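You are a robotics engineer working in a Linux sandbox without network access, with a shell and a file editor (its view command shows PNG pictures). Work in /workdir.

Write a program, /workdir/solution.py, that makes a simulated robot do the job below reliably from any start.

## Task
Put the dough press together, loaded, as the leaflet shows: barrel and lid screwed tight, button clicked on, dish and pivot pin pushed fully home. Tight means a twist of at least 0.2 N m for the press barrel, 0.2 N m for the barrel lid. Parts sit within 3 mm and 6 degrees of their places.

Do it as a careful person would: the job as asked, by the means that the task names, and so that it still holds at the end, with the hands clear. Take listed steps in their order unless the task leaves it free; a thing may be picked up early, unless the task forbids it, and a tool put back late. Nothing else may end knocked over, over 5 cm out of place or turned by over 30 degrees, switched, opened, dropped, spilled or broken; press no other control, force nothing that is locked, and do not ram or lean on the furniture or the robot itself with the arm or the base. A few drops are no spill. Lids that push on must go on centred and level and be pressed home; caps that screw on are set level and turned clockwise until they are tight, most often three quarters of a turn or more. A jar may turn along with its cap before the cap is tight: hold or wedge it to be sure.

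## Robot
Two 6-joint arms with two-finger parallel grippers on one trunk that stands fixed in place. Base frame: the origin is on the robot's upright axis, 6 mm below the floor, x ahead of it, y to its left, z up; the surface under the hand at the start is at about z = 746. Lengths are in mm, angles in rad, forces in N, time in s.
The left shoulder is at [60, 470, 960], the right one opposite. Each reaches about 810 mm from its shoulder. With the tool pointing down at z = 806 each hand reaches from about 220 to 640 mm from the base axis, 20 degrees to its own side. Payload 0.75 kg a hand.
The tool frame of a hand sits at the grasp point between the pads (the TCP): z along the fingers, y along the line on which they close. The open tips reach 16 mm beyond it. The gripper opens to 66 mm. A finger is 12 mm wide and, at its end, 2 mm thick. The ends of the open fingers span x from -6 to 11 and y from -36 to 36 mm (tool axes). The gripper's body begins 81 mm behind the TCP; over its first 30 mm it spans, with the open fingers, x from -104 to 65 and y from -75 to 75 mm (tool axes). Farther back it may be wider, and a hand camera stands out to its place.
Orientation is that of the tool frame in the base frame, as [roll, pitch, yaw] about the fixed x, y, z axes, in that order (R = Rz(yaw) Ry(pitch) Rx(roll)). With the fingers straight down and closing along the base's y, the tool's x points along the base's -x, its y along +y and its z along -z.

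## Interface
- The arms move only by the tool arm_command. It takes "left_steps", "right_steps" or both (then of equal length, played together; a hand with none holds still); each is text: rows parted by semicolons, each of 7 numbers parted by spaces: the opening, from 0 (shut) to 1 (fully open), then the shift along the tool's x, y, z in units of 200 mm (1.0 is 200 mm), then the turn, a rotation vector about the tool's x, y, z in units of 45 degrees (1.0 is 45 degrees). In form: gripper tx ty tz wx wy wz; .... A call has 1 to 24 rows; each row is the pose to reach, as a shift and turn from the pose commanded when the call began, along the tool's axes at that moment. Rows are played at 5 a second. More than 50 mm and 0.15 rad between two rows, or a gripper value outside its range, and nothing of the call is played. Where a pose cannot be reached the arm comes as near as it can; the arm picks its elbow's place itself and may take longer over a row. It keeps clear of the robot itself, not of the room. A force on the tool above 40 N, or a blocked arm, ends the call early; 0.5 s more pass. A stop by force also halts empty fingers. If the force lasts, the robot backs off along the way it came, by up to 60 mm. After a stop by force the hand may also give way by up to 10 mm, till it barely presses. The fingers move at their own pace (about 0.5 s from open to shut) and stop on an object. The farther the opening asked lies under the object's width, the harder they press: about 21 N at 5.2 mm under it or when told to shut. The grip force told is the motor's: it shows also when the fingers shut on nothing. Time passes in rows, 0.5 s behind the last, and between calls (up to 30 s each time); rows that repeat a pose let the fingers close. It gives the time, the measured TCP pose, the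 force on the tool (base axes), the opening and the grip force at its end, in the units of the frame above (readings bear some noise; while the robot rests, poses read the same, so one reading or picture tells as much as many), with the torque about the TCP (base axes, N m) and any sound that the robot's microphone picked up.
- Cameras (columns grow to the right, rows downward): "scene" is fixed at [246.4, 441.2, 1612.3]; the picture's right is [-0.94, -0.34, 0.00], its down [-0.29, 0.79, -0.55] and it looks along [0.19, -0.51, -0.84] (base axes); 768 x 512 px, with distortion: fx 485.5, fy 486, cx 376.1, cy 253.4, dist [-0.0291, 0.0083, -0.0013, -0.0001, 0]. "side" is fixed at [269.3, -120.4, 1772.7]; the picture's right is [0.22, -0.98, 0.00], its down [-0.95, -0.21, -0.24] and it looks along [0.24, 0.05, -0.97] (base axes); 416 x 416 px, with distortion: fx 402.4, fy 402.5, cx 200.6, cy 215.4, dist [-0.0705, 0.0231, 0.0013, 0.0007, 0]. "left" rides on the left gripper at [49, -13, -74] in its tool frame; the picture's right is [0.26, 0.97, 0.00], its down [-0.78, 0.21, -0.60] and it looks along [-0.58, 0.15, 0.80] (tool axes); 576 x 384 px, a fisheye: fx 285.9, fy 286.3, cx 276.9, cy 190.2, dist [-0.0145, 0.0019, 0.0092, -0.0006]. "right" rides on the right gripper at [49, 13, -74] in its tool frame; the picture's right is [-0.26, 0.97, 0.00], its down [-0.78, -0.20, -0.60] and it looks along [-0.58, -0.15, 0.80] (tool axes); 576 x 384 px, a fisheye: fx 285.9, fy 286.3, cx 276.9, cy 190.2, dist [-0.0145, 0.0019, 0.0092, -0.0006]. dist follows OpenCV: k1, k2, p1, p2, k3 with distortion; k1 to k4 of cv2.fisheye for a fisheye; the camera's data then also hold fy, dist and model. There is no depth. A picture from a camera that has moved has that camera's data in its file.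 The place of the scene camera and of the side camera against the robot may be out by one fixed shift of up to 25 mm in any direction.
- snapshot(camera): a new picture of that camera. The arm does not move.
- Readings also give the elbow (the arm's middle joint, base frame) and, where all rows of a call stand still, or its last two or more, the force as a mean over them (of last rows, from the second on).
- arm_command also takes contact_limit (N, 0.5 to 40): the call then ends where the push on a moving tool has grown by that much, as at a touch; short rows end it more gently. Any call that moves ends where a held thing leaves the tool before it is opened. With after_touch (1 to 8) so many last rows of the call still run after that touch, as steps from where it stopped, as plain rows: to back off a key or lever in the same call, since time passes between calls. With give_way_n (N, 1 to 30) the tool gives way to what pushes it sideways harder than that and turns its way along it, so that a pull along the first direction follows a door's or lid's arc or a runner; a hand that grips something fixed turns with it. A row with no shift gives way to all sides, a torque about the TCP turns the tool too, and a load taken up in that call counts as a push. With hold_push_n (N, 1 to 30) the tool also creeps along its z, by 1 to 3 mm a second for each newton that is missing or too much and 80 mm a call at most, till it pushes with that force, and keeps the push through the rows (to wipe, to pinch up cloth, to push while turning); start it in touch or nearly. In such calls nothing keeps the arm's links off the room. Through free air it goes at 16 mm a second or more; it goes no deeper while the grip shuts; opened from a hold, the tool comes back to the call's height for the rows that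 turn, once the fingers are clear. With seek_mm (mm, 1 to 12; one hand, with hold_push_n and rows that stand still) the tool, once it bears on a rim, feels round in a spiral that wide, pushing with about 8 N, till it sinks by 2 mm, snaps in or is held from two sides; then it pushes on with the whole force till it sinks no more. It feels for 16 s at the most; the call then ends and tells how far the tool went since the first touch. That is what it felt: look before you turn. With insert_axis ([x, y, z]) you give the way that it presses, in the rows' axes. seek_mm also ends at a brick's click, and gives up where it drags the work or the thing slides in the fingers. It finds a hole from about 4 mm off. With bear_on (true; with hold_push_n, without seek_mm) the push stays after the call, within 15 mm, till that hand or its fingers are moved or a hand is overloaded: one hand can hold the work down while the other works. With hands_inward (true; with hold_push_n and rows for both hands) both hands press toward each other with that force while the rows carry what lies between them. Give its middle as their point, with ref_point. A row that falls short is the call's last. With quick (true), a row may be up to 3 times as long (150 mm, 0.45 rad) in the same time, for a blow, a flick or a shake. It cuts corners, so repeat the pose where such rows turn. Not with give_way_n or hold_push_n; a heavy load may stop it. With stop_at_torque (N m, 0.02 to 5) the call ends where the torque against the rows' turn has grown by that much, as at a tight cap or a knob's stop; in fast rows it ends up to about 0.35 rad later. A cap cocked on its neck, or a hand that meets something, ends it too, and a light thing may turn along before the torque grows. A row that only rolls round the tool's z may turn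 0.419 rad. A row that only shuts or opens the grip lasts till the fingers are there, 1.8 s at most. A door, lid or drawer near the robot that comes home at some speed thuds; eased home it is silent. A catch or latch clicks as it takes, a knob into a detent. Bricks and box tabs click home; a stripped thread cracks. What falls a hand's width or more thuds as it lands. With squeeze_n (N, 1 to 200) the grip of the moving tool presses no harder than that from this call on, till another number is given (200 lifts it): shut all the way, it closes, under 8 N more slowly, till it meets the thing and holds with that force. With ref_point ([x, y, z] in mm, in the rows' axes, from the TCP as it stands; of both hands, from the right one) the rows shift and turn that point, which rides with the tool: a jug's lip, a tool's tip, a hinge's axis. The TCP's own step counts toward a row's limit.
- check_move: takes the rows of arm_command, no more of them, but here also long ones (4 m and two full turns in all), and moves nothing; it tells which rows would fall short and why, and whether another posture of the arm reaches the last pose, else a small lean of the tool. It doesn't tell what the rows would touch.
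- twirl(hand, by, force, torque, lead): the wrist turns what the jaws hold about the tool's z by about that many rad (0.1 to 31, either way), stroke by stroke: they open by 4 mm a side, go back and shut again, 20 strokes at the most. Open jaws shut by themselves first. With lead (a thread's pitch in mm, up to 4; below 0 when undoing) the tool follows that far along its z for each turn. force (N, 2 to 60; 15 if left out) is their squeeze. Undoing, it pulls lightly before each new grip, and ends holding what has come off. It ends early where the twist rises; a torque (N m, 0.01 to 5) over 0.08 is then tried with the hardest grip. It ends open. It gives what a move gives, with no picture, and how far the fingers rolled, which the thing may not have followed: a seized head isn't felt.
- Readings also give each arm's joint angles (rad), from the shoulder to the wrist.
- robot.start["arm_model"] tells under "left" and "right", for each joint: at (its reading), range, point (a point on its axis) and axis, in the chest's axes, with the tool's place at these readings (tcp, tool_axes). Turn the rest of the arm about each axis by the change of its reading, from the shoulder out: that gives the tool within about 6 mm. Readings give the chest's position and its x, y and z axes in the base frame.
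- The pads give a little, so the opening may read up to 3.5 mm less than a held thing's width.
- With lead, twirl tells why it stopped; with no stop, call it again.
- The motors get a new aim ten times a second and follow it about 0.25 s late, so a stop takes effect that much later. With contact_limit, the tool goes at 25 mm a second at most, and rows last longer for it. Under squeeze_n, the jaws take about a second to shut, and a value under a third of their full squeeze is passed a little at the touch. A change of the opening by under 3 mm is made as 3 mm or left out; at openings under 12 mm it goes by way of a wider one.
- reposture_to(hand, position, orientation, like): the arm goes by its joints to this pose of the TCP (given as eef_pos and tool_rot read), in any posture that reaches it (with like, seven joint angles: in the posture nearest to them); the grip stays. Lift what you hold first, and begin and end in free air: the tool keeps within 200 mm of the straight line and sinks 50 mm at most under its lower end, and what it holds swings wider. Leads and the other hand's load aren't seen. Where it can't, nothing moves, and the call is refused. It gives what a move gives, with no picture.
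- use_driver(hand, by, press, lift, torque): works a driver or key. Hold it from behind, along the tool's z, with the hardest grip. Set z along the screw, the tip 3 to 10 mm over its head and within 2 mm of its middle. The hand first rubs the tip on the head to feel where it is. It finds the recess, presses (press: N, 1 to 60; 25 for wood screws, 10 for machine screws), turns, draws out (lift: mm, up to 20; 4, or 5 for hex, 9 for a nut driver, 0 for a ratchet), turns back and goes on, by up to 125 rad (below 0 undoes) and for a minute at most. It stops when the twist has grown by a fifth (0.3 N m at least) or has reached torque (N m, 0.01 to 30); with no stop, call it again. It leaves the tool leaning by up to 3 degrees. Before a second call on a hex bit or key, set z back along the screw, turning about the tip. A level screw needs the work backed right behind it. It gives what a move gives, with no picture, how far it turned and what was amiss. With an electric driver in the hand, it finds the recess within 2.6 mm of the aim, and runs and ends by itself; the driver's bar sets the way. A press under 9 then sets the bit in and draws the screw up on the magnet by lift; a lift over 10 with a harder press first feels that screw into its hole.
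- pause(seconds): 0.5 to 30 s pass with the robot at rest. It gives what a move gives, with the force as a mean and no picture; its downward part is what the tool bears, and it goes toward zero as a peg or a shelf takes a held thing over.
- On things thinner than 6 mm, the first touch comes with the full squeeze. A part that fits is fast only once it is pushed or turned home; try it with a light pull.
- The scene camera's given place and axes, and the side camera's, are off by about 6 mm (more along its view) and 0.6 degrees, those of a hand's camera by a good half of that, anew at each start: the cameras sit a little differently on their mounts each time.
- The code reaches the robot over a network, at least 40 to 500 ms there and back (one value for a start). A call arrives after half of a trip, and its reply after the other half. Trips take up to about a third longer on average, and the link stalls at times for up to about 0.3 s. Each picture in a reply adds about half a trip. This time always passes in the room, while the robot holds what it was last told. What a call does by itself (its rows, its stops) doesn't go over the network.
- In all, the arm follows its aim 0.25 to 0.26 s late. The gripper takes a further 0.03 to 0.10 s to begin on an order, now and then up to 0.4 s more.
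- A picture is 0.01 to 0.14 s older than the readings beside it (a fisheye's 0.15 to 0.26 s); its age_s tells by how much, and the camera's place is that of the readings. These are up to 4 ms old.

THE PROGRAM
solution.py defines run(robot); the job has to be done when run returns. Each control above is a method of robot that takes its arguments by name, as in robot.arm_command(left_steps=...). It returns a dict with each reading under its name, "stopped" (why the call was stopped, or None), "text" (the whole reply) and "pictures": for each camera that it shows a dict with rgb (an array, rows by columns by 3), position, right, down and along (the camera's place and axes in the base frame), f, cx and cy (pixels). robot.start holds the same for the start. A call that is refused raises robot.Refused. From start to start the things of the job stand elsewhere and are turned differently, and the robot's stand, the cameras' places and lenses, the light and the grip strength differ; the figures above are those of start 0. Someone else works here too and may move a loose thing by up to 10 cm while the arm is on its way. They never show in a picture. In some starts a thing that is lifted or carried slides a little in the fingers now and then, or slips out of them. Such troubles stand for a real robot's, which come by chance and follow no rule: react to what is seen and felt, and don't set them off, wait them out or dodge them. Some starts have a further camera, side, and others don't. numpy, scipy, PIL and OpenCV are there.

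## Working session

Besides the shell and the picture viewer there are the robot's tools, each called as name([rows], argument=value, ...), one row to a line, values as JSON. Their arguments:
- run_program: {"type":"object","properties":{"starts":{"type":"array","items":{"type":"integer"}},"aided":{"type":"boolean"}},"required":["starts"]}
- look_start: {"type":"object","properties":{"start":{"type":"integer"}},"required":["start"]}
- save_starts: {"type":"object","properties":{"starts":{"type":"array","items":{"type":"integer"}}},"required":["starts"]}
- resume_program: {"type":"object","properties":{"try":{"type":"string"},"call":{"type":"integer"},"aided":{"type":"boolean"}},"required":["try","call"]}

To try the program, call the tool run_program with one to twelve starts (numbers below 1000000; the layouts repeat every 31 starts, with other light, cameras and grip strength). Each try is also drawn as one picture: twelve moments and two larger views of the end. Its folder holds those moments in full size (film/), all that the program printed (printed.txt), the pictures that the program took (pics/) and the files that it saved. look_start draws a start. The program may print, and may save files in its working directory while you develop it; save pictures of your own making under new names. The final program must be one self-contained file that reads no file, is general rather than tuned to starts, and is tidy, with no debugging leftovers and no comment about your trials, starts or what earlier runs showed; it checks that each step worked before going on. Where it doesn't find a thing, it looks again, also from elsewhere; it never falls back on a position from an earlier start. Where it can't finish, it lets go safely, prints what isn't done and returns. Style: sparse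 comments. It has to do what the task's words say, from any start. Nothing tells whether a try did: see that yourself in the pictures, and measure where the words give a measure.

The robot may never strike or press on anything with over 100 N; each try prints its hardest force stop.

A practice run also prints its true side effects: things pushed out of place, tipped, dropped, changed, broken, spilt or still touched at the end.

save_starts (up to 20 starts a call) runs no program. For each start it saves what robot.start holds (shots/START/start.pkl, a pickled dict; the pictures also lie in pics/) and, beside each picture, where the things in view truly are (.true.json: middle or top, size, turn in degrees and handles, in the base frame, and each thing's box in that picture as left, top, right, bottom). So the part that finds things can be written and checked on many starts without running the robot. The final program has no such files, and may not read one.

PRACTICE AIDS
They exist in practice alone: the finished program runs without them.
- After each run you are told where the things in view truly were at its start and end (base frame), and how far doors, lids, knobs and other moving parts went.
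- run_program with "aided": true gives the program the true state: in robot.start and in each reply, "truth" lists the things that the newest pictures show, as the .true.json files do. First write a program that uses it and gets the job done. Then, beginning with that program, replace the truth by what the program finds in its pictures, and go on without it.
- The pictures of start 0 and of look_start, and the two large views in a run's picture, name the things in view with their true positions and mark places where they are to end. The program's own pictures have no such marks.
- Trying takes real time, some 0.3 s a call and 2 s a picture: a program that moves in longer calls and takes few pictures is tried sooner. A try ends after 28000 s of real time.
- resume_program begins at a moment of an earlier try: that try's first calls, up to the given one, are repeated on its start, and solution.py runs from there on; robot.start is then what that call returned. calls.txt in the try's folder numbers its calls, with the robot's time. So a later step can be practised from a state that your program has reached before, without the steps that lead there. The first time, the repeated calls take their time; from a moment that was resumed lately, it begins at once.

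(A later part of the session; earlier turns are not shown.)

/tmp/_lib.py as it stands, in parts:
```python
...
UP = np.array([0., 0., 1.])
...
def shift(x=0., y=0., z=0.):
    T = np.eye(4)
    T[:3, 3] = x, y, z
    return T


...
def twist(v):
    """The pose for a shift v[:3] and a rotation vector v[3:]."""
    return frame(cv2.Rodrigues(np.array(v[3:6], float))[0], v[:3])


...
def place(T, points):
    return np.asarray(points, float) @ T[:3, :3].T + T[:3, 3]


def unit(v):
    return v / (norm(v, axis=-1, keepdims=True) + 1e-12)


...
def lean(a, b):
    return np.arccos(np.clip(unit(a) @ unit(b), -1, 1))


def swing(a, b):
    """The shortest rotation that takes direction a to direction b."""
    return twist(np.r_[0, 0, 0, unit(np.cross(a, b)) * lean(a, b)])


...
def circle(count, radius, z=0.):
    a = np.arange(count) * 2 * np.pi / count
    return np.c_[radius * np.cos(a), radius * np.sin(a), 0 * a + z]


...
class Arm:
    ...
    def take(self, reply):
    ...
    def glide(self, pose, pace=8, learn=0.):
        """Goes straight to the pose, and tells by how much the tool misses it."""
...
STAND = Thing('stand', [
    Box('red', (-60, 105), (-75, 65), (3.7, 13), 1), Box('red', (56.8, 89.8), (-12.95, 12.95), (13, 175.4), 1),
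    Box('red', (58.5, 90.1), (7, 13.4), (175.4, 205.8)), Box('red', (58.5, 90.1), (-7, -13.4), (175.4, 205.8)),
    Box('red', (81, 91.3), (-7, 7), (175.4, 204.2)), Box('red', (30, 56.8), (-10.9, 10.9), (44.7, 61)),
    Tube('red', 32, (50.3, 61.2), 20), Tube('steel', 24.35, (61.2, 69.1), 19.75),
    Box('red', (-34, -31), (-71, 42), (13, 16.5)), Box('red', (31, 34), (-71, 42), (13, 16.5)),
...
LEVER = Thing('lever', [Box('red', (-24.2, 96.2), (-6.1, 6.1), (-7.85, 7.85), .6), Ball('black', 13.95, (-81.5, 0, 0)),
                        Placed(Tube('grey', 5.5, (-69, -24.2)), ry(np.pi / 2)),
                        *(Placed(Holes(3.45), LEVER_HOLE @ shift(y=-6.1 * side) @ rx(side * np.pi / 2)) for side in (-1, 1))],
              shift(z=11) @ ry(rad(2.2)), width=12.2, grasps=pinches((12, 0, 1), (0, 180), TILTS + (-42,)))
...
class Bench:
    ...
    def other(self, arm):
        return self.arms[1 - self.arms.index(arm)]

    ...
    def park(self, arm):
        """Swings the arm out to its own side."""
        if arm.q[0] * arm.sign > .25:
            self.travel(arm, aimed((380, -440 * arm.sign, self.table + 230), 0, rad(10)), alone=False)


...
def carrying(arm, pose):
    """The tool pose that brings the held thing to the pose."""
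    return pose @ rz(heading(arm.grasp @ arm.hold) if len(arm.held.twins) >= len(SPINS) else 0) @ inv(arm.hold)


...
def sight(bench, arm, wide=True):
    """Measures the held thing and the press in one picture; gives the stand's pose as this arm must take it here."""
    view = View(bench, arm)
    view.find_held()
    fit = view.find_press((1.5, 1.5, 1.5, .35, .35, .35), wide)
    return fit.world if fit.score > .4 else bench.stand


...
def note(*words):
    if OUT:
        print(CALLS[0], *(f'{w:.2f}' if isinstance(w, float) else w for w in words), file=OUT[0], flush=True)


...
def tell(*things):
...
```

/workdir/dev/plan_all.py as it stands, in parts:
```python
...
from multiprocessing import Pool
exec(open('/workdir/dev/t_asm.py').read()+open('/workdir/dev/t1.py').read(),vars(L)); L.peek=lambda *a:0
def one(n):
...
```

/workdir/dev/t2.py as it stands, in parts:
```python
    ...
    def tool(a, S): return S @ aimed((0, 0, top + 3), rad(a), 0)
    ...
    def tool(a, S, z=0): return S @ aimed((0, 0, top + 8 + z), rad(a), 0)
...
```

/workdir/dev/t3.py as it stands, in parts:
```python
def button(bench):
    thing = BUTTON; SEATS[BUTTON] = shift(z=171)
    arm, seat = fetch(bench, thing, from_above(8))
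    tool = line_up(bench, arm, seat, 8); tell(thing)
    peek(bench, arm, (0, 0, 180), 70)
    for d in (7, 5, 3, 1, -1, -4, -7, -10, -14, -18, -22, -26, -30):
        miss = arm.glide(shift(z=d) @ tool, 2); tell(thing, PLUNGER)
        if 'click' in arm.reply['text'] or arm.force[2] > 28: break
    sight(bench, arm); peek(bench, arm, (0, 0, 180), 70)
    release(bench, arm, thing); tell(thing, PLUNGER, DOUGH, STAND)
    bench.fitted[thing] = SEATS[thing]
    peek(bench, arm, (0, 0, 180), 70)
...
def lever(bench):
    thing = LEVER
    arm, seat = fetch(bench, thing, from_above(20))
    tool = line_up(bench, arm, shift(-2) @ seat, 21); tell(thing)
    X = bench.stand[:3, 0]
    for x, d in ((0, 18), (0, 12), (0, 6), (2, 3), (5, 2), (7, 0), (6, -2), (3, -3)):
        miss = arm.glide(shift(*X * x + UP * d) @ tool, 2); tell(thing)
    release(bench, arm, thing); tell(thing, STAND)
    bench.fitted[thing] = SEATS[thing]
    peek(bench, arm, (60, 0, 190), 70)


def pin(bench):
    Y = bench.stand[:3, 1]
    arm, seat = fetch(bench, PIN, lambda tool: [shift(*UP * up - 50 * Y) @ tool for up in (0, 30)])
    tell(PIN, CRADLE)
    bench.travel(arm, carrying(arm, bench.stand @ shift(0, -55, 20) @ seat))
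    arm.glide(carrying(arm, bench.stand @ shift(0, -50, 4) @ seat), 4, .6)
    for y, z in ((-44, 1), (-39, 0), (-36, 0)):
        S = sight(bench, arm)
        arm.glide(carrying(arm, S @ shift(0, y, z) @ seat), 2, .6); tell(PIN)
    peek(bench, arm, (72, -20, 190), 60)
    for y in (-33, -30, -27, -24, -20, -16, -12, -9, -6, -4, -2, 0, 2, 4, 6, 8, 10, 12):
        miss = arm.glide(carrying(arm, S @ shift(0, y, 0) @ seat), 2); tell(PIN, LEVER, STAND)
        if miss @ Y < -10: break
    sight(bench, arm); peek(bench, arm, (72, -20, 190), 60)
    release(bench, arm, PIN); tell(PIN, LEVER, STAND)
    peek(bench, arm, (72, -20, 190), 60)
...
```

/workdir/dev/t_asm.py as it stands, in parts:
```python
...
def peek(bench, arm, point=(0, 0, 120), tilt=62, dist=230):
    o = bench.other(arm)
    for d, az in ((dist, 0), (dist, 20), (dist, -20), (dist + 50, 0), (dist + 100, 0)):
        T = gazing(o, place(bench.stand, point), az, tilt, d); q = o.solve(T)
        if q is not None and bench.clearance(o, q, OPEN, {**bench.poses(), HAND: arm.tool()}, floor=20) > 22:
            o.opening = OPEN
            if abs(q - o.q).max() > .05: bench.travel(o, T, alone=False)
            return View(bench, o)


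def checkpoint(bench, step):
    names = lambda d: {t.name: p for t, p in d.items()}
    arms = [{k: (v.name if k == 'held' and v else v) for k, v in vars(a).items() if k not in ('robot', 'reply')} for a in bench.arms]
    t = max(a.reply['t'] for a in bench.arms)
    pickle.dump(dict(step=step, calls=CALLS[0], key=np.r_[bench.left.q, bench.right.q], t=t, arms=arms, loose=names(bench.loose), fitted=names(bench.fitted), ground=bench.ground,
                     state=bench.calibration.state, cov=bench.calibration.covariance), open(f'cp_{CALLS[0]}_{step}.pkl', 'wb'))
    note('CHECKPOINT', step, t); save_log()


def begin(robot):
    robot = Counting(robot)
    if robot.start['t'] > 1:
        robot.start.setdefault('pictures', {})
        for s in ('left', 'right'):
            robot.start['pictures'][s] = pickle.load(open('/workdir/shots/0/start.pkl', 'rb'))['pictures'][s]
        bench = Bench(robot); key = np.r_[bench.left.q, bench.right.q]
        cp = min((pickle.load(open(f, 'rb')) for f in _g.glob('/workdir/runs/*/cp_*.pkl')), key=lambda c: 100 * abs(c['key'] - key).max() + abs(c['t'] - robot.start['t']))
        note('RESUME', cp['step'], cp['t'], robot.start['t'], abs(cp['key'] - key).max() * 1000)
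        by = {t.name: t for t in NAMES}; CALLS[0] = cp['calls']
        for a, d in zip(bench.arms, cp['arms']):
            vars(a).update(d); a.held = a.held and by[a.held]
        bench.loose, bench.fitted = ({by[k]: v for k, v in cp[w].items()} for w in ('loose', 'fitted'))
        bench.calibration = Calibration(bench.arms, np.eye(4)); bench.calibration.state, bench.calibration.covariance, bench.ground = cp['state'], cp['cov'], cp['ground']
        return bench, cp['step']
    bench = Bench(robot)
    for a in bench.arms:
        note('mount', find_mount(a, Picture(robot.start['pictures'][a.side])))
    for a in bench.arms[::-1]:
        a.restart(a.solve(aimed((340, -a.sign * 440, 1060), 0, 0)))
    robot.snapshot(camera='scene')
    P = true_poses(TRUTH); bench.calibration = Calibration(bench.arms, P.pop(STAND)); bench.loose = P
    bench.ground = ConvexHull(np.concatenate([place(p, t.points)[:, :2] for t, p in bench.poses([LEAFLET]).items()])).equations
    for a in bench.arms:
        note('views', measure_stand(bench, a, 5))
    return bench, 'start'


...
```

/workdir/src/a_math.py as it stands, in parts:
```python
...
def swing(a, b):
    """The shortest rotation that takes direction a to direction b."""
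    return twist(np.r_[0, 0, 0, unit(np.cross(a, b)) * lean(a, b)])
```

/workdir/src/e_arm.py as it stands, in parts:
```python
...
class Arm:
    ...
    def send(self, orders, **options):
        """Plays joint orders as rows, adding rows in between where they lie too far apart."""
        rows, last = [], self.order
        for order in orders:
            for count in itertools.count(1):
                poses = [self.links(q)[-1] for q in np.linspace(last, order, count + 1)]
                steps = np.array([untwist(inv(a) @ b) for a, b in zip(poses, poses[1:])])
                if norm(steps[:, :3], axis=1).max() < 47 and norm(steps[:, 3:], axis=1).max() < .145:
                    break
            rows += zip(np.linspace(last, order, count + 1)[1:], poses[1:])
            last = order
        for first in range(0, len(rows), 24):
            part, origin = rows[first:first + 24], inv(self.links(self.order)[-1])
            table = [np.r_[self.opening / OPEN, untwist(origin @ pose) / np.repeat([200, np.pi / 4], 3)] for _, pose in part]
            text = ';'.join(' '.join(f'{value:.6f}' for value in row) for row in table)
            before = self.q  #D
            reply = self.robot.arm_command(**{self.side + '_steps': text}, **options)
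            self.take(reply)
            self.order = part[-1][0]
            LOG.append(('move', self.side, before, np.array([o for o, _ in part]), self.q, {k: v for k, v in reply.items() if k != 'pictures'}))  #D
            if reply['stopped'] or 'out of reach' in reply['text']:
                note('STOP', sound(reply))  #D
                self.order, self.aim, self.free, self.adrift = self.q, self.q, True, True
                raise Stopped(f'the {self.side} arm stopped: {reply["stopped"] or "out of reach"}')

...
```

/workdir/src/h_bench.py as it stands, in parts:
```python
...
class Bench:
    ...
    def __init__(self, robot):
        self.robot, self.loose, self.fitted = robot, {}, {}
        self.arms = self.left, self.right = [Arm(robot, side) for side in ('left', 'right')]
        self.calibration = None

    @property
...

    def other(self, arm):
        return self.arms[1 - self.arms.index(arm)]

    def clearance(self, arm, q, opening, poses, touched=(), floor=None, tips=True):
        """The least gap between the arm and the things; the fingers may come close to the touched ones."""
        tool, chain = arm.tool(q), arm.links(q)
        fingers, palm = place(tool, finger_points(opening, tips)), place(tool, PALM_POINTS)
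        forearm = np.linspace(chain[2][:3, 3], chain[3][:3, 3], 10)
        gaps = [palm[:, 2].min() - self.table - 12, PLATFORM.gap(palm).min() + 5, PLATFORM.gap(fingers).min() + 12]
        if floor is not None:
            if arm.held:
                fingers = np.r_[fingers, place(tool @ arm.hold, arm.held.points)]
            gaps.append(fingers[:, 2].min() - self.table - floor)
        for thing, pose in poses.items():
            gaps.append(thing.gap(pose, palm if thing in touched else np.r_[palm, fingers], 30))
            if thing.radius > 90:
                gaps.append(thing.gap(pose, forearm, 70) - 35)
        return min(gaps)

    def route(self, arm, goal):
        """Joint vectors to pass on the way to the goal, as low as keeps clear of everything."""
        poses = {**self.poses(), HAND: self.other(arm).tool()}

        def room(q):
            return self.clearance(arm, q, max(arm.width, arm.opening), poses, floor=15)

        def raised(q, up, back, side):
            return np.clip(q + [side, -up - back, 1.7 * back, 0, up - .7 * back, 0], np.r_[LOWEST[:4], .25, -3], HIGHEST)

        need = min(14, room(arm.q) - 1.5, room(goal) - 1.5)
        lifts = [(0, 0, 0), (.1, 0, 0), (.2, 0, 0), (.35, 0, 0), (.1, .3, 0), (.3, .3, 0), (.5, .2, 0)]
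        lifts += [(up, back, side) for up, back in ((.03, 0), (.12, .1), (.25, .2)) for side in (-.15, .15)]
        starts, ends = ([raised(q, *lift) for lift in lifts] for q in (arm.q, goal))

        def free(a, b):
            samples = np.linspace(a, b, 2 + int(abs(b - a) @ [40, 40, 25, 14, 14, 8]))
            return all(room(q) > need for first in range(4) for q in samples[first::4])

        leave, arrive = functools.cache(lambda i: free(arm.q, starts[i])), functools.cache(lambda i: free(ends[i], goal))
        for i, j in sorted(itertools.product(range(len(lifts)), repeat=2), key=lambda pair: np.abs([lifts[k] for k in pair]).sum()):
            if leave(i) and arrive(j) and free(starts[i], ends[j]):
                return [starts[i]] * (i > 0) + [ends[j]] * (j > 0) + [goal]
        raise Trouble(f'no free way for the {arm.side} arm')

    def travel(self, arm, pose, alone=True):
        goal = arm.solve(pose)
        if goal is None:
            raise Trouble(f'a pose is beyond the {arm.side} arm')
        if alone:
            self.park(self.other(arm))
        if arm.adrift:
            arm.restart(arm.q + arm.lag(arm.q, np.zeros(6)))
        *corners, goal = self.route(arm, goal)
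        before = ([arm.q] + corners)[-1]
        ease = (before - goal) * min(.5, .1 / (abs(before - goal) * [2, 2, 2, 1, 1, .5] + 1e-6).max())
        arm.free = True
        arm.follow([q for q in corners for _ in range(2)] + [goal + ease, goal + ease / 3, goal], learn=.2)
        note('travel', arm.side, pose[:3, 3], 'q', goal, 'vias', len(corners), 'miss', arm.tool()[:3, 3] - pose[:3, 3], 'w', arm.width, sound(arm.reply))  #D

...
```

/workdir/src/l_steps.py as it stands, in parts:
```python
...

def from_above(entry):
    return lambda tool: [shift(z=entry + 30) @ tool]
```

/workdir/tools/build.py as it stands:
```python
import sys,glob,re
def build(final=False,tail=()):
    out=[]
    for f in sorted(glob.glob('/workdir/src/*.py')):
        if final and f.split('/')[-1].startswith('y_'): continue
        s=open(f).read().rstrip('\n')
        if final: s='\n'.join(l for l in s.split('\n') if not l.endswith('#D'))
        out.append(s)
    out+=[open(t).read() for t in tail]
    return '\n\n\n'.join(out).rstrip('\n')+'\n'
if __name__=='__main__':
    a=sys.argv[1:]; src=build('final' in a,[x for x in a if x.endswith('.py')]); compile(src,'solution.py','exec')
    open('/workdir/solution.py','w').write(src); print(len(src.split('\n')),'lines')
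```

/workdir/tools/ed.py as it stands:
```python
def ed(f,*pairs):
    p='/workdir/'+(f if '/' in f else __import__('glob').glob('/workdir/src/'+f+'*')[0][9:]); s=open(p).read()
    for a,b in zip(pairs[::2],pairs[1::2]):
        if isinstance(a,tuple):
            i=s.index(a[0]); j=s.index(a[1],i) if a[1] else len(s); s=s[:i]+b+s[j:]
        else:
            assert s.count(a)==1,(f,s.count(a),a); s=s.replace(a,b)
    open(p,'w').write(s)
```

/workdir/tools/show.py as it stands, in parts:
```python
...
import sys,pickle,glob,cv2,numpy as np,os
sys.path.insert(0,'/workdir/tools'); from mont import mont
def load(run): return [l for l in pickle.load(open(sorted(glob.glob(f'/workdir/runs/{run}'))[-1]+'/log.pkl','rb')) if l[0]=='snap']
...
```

```bash
cd /workdir && cat > /tmp/e.py <<'EOF'
import sys; sys.path.insert(0,'/workdir/tools')
from ed import ed
ed('e_',"                self.order, self.aim, self.free, self.adrift = self.q, self.q, True, True\n","""                for arm in (self, self.partner):
                    arm.take(reply)
                    arm.order, arm.aim, arm.free, arm.adrift = arm.q, arm.q, True, True
""")
ed('h_',"        self.calibration = None\n","        self.left.partner, self.right.partner, self.calibration = self.right, self.left, None\n",
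("    def other(","    def clearance"),"","HAND: self.other(arm).tool()","HAND: arm.partner.tool()","self.park(self.other(arm))","self.park(arm.partner)")
ed('dev/t_asm.py',"bench.other(arm)","arm.partner","('robot', 'reply')","('robot', 'reply', 'partner')","a.held = a.held and by[a.held]","a.held = a.held and by[a.held]; a.adrift = True")
ed('l_',"def from_above(entry):",'''FEELERS = np.concatenate([np.zeros((1, 3)), circle(5, 1.6)[[0, 2, 4, 1, 3]], circle(7, 3)[[0, 3, 6, 2, 5, 1, 4]]])


def feed(arm, tool, way, tip, enough, feelers=FEELERS):
    """Advances the held thing along the way till it is enough mm short of the tool pose; where it catches, it tries beside."""
    tip, across = place(arm.hold, tip), swing(UP, way)

    def offset():
        miss = place(arm.tool(), tip) - place(tool, tip)
        return -miss @ way, miss - (miss @ way) * way

    deepest, aside, trim, feelers = offset()[0], np.zeros(3), np.zeros(3), list(feelers)
    while deepest > enough:
        arm.glide(shift(*aside + trim - way * max(deepest - 6, enough - 5)) @ tool, 2)
        short, beside = offset()
        note('feed', short, beside, aside); tell(arm.held)  #D
        if short > max(deepest - 1.5, enough):
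            if not feelers:
                return False
            trim = np.clip(trim + .6 * (aside - beside), -2.5, 2.5)
            aside = place(across, feelers.pop(0))
            arm.glide(shift(*aside + trim - way * (short + 3)) @ tool, 3)
        deepest = min(deepest, short)
    return True


def from_above(entry):''')
ed('a_',"    return twist(np.r_[0, 0, 0, unit(np.cross(a, b)) * lean(a, b)])","    return twist(np.r_[0, 0, 0, unit(np.cross(a, b + np.array([1e-7, 0, 0]))) * lean(a, b)])")
ed('dev/t3.py',"'click' in","'snap' in","(7, 0), (6, -2), (3, -3))","(6, 0), (5, -3), (4, -6))",
("    for y in (-33,","    sight(bench, arm); peek(bench, arm, (72"),"""    note('FED', feed(arm, carrying(arm, S @ seat), S[:3, 1], (25, 0, 0), .5)); tell(LEVER, STAND)
""")
EOF
python3 /tmp/e.py; python3 tools/build.py dev/t_asm.py dev/t1.py dev/t2.py dev/t3.py;  SC=1.25 BOX=100,0,500,384 python3 tools/show.py 022_start9:539,550,565,569,582,585
```

```text
1719 lines
```

View /workdir/v/m.png

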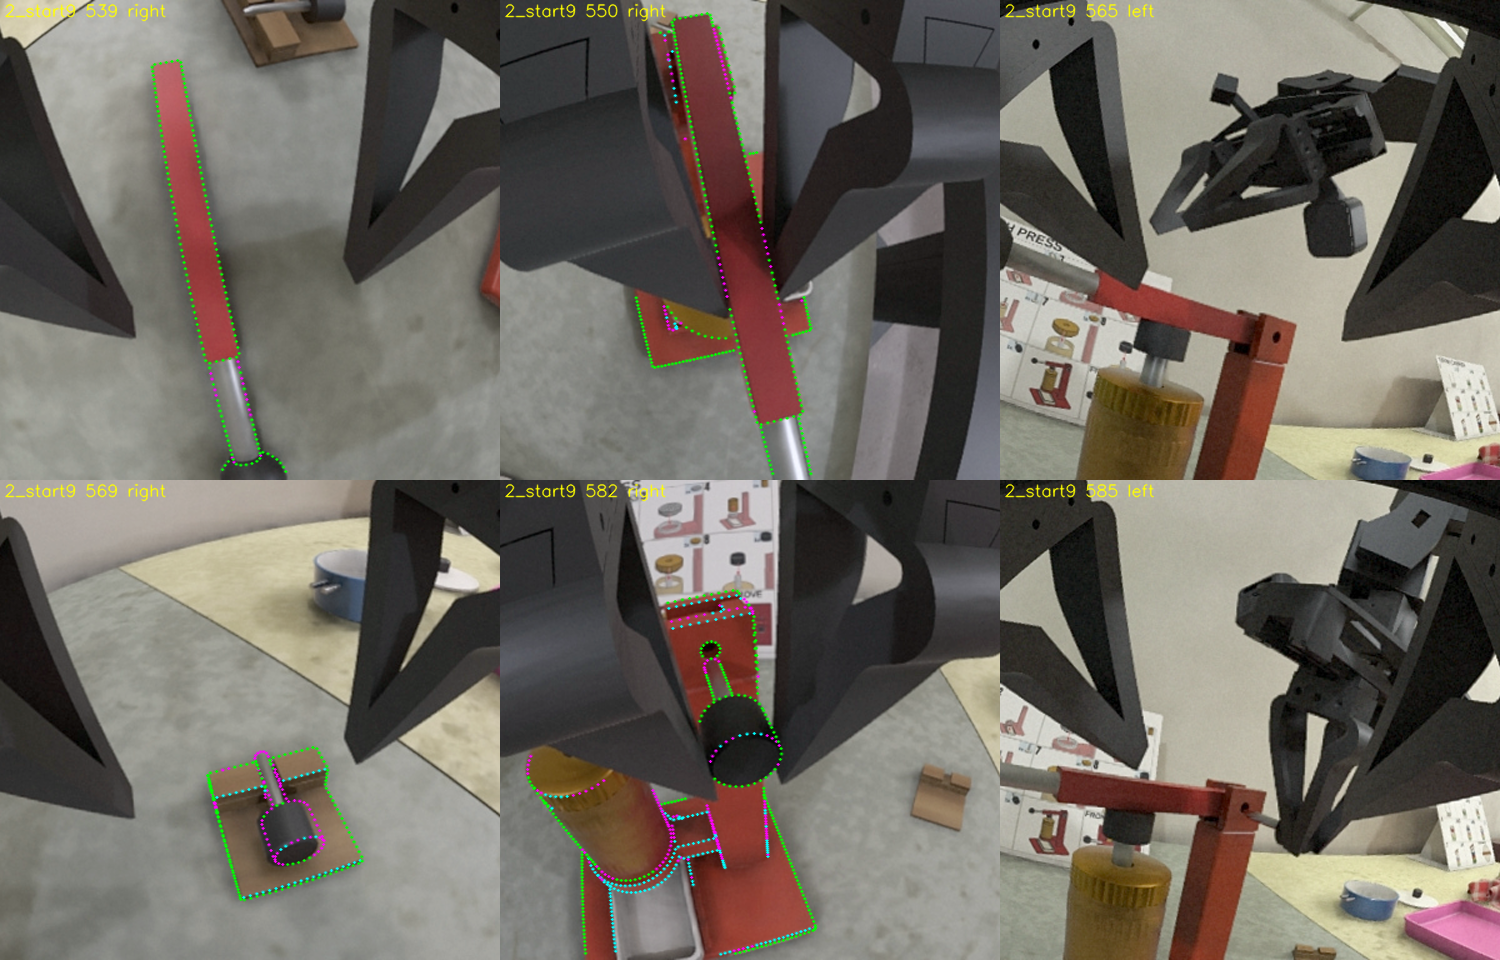

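resume_program(try="019_start9", call=496, aided=true)

```text
start 9: the program ran to its end; ended at 1082 s after 107 calls; force stops 0; side effects: none; picture: runs/023_start9/film.png
truly, at the start (base frame, mm): dough press stand middle [381.0, 22.0, 851.0], turned 172.0 degrees; catch dish middle [409.0, 331.0, 757.0], turned -169.0 degrees; noodle die middle [599.0, 169.0, 755.0], turned 66.0 degrees; dough roll middle [591.0, 318.0, 773.0], turned -84.0 degrees; plunger middle [356.0, 188.0, 777.0], turned -16.0 degrees; press lever middle [595.0, -128.0, 759.0], turned -120.0 degrees; pivot pin middle [478.0, -204.0, 762.0], turned -111.0 degrees; press barrel middle [633.0, 43.0, 777.0], turned 106.0 degrees; barrel lid middle [328.0, -188.0, 758.0], turned -174.0 degrees; thrust button middle [439.0, 185.0, 756.0], turned -92.0 degrees; pin cradle middle [475.0, -204.0, 756.0], turned -110.0 degrees
truly, at the end (base frame, mm): dough press stand middle [403.0, 22.0, 851.0], turned -71.0 degrees; catch dish middle [381.0, 38.0, 772.0], turned -71.0 degrees; plunger middle [401.0, 46.0, 896.0], turned -43.0 degrees; press lever middle [396.0, 61.0, 941.0], turned -71.0 degrees; pivot pin middle [419.0, -24.0, 941.0], turned -72.0 degrees; press barrel middle [401.0, 45.0, 848.0], turned 62.0 degrees; barrel lid middle [401.0, 45.0, 890.0], turned 174.0 degrees; thrust button middle [401.0, 46.0, 925.0], turned -121.0 degrees; pin cradle middle [475.0, -204.0, 756.0], turned -109.0 degrees
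```

```bash
cd /workdir && grep heard runs/023_start9/out.txt; sed -n '/= lever/,$p' runs/023_start9/out.txt | grep -vE "travel|fit \['stand" | uniq -f1 | sed 's/  */ /g; s/glide right \[[^]]*\]//' | cut -c1-130 | awk '!/TRUE (stand|lever)/ || !s[$2 $3 $4 $5 $6 $7 $8]++' | tail -n +14 | head -120
```

```text
527 glide left [401.92  35.98 918.56] miss [ 0.94 -0.59 15.18] [-0.9  -0.77  0.22] F [-0.9  1.7 18. ] [0.25 0.19 0.07] w 27.00 heard: snap
550  miss [0.27 0.2 0.72] [ 0.17 -0.15 0.08] F [13.4 14. 0. ] [-0.11 0.16 0.1 ] w 11.50 
551  miss [ 0.27 -0.24 0.09] [ 0.16 -0.25 0.05] F [12.7 13.5 0.5] [-0.15 0.13 0.06] w 11.50 
551 TRUE lever [-17.9 0.5 217. ] yaw 0 tilt 4 [202. 232.]
552  miss [-2.47 1.04 -2.56] [-0.35 0.43 0.18] F [-4.1 -6. -1.2] [-0.08 -0.04 0.04] w 11.50 
552 TRUE lever [-19.5 -1.1 209. ] yaw 0 tilt 3 [195. 224.]
553  miss [-2.13 2.19 -2.41] [-0.09 0.44 0.21] F [2.4 2.1 1.4] [-0.19 0.05 0.09] w 11.50 
553 TRUE lever [-20.5 -0.8 204. ] yaw 0 tilt 3 [189. 218.]
554  miss [-2.26 2.26 -0.05] [-0.04 0.36 0.33] F [1.8 2.1 2.5] [-0.2 0.05 0.08] w 11.50 
554 TRUE lever [-21.4 -0.5 200. ] yaw 0 tilt 3 [185. 215.]
555  miss [-1.19 1.56 -0.2 ] [-0.07 0.18 -0.29] F [12.5 13.9 -0.9] [-0.11 0.16 0.08] w 11.50 
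555 TRUE lever [-17.9 0.5 196. ] yaw 0 tilt 3 [182. 211.]
556  miss [-0.87 1.49 0.14] [-0.12 0.18 -0.33] F [11.4 12.9 -0.3] [-0.15 0.09 0.03] w 11.50 
556 TRUE lever [-14.8 0.4 196. ] yaw 0 tilt 3 [181. 211.]
557  miss [-1.74 2.16 2.04] [ 0.01 0.04 -0.09] F [10.4 13.3 -0.6] [-0.19 0.06 0.07] w 11.50 
557 TRUE lever [-15.1 -0.5 196. ] yaw 0 tilt 3 [181. 211.]
558  miss [-1.75 1.15 2.88] [ 0.23 0.07 -0.02] F [-0.6 -1.3 2.3] [-0.24 0.11 0.08] w 11.50 
558 TRUE lever [-15.1 -0.5 194. ] yaw 0 tilt 3 [179. 209.]
559  miss [-1.32 0.92 5.22] [ 0.29 -0. -0.14] F [-1.5 -2.8 3.8] [-0.29 0.08 0.09] w 11.50 
559 TRUE lever [-16. -0.2 193. ] yaw 0 tilt 3 [178. 209.]
561 grip right 30.20 30.40 0.10 
562  miss [-0.09 0.27 4.8 ] [ 0.08 -0.39 -0.15] F [-1. -1.5 -4.2] [ 0.15 -0.06 -0.07] w 30.40 
562 TRUE lever [-15.7 0.8 192. ] yaw 0 tilt 1 [177. 208.]
562 TRUE stand [400.4 44.9 748. ] -71.00 tilt 0
565 CHECKPOINT lever 1021.70
565 ===== pin
565 FETCH pin right tilt -12.00 cost 0.56
568 fit ['pin'] score 0.66 n 158 moved [ -4.79 -10.49 -3.51] [-0.11 0.13 0.61]
569  miss [1.83 2.92 4.18] [ 0.53 -0.36 -0.33] F [ 7.7 7.3 -2.9] [-0.11 0.14 -0.06] w 37.40 
570  miss [ 0.43 -0.01 1.82] [ 0.35 -0.16 -0.02] F [2.1 0.9 2.4] [-0.11 0.14 -0.06] w 37.40 
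571  miss [-0.92 -0.29 -0.65] [-0.18 -0.17 -0.03] F [-6.6 -5.5 3.1] [-0.13 0.13 -0.07] w 37.40 
572 grip right 0 18.40 27.90 
573  miss [0.26 0.63 2.13] [ 0.33 -0.4 -0.1 ] F [-0.3 1.1 -4.2] [ 0.09 -0.12 0. ] w 18.40 
574 held pin score 0.85 n 71 moved [-1.08 0.02 -0.95] [-0.08 2.57 -0.36]
574 TRUE pin [260.9 -6.7 61. ] yaw -38 tilt 89 [49. 74.]
574 TRUE cradle [259.6 -10.5 8. ] yaw -38 tilt 0 [ 0. 16.]
576  miss [-0.82 0.29 -0.86] [-0.35 -0.22 0.26] F [1. 1.3 2.5] [-0.11 0.15 -0.08] w 18.40 
577 held pin score 0.81 n 68 moved [-0.07 -0.04 0.08] [ 0.01 -0.23 0.07]
578  miss [0.56 0.77 0.14] [ 0.1 -0.05 -0.08] F [-5.7 -9. -2.7] [ 0.1 -0.16 0.02] w 18.40 
578 TRUE pin [ 71.1 -48.2 194. ] yaw 0 tilt 87 [181. 208.]
579 held pin score 0.90 n 74 moved [ 0.03 0.02 -0.03] [0.03 0.13 0.11]
580  miss [-0.1 -0.78 -0.46] [-0.28 0.23 -0.03] F [-6. -8.6 -2.1] [ 0.15 -0.12 0. ] w 18.20 
580 TRUE pin [ 72.4 -44.4 193. ] yaw 0 tilt 88 [180. 206.]
581 held pin score 0.90 n 74 moved [ 0. 0.01 -0.02] [ 0.02 -0.02 0.08]
582  miss [-0.1 -0.48 -0.13] [-0.13 0.11 -0.12] F [-4.2 -5.6 -1.4] [-0.11 0.15 0. ] w 18.20 
582 TRUE pin [ 72.8 -40.3 193. ] yaw 0 tilt 88 [180. 206.]
585  miss [-1.48 -0.03 -1.09] [-0.03 0.15 -0.33] F [ -8.9 -11.5 -0.6] [ 0.1 -0.11 -0.02] w 18.20 
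585 feed 31.71 [-0.06 0.18 -1.2 ] [0. 0. 0.]
585 TRUE pin [ 71.8 -36.8 193. ] yaw 0 tilt 88 [179. 206.]
586  miss [-3.03 -0.62 -0.39] [-0.19 0.29 -0.33] F [ -9.2 -12. -2.2] [ 0.08 -0.12 -0.02] w 18.20 
586 feed 28.84 [-0.03 0.1 -0.64] [0. 0. 0.]
586 TRUE pin [ 71.9 -33.6 193. ] yaw -1 tilt 88 [180. 206.]
587  miss [-2.49 -0.37 -0.62] [-0.21 0.35 -0.46] F [ -9.7 -13.2 -1.4] [ 0.13 -0.1 -0.08] w 18.20 
587 feed 25.39 [-0.02 0.07 -0.92] [0. 0. 0.]
587 TRUE pin [ 71.9 -30.5 193. ] yaw -1 tilt 88 [180. 206.]
588  miss [-2.99 -0.39 -0.84] [-0.21 0.37 -0.48] F [-10.1 -12.3 -2.1] [ 0.06 -0.1 -0.04] w 18.20 
588 feed 22.43 [-0.06 0.19 -1.15] [0. 0. 0.]
588 TRUE pin [ 71.9 -27.3 193. ] yaw -1 tilt 88 [180. 206.]
589  miss [-2.08 -0.38 -0.53] [-0.16 0.57 -0. ] F [ -9.5 -11.5 -2. ] [ 0.03 -0.07 -0.02] w 18.20 
589 feed 18.63 [-0.09 0.28 -0.97] [0. 0. 0.]
589 TRUE pin [ 71.3 -22.9 193. ] yaw 0 tilt 88 [180. 206.]
590  miss [-1.91 0.08 -0.57] [-0.16 0.58 -0.08] F [-10.4 -12.3 -2.4] [ 0.04 -0.11 -0.06] w 18.20 
590 feed 14.53 [-0.2 0.59 -1.01] [0. 0. 0.]
590 TRUE pin [ 71.4 -19.7 193. ] yaw 0 tilt 88 [180. 206.]
591  miss [-3.32 -0.43 -0.69] [-0.12 0.48 -0.08] F [-11. -10.8 -0.3] [-0.13 0.1 -0.06] w 18.20 
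591 feed 11.92 [-0.18 0.54 -1.06] [0. 0. 0.]
591 TRUE pin [ 71.4 -16.6 193. ] yaw 0 tilt 88 [180. 206.]
592  miss [-3.33 -0.27 -0.86] [-0.02 0.4 -0.01] F [ -9.6 -12.9 -0.6] [ 0.11 -0.03 -0.07] w 18.20 
592 feed 9.23 [-0.25 0.76 -1.15] [0. 0. 0.]
592 TRUE pin [ 71.4 -13.4 193. ] yaw -1 tilt 88 [180. 206.]
593  miss [-2.51 -0.06 -0.78] [ 0.05 0.33 -0.07] F [-11.4 -12.4 -1.5] [ 0.1 -0.09 -0.03] w 18.20 
593 feed 5.69 [-0.22 0.67 -1. ] [0. 0. 0.]
593 TRUE pin [ 71.5 -10.2 193. ] yaw -1 tilt 88 [180. 206.]
594  miss [-3. -0.31 -0.5 ] [ 0.05 0.34 -0.08] F [-12.3 -12.8 -1.2] [ 0.05 -0.11 -0.01] w 18.20 
594 feed 2.70 [-0.19 0.58 -0.74] [0. 0. 0.]
594 TRUE pin [ 71.5 -7.1 193. ] yaw -1 tilt 88 [180. 206.]
595  miss [-3.86 -0.49 -0.4 ] [-0.1 0.42 -0.13] F [-12.9 -15.2 -0.9] [ 0.06 -0.1 -0.06] w 18.20 
595 feed 0.59 [-0.21 0.62 -0.72] [0. 0. 0.]
595 TRUE pin [ 70.9 -5.8 193. ] yaw -1 tilt 88 [180. 206.]
596  miss [-4.1 -0.6 -0.28] [-0.28 0.61 -0.13] F [-15.2 -16.8 -1.5] [ 0.04 -0.05 -0.04] w 18.20 
596 feed -0.30 [-0.19 0.58 -0.78] [0. 0. 0.]
596 TRUE pin [ 71.2 -4.8 193. ] yaw -1 tilt 88 [180. 206.]
596 FED True
596 TRUE lever [-16.7 1.1 193. ] yaw 0 tilt 1 [178. 208.]
597 held pin score 0.35 n 33 moved [ 0.15 -0.01 -0.3 ] [ 0.03 -0.27 0.11]
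600 grip right 37.50 37.30 0.00 
601  miss [-0.06 -0.61 -1.5 ] [ 0.01 0.01 -0.33] F [-1.2 0. -4.9] [ 0.09 -0.14 -0.04] w 37.30 
601 TRUE pin [ 71.2 -4.8 193. ] yaw -1 tilt 88 [180. 206.]
603 CHECKPOINT pin 1081.40
```

```bash
cd /workdir && wc -l src/*.py dev/*.py tools/*.py
```

```text
    99 src/a_math.py
   215 src/b_solids.py
    39 src/c_hand.py
   219 src/d_track.py
   171 src/e_arm.py
    55 src/f_calibration.py
    69 src/g_parts.py
    86 src/h_bench.py
    92 src/i_sight.py
   140 src/j_handling.py
   145 src/k_stand.py
    77 src/l_steps.py
    75 src/y_debug.py
   156 dev/edge0.py
    41 dev/fake.py
    22 dev/fit_err.py
    48 dev/fit_finger.py
    47 dev/fit_parts.py
    28 dev/fit_stand.py
    29 dev/old_shapes.py
    19 dev/plan_all.py
    33 dev/t1.py
    58 dev/t2.py
    44 dev/t3.py
    66 dev/t_asm.py
    19 dev/t_id.py
    51 dev/t_parts.py
    14 dev/t_search.py
    14 dev/vis0.py
    95 dev/x.py
    51 tools/L.py
    13 tools/build.py
     8 tools/ed.py
    24 tools/fit_finger.py
    17 tools/lay.py
    14 tools/mont.py
    21 tools/show.py
  2414 total
```

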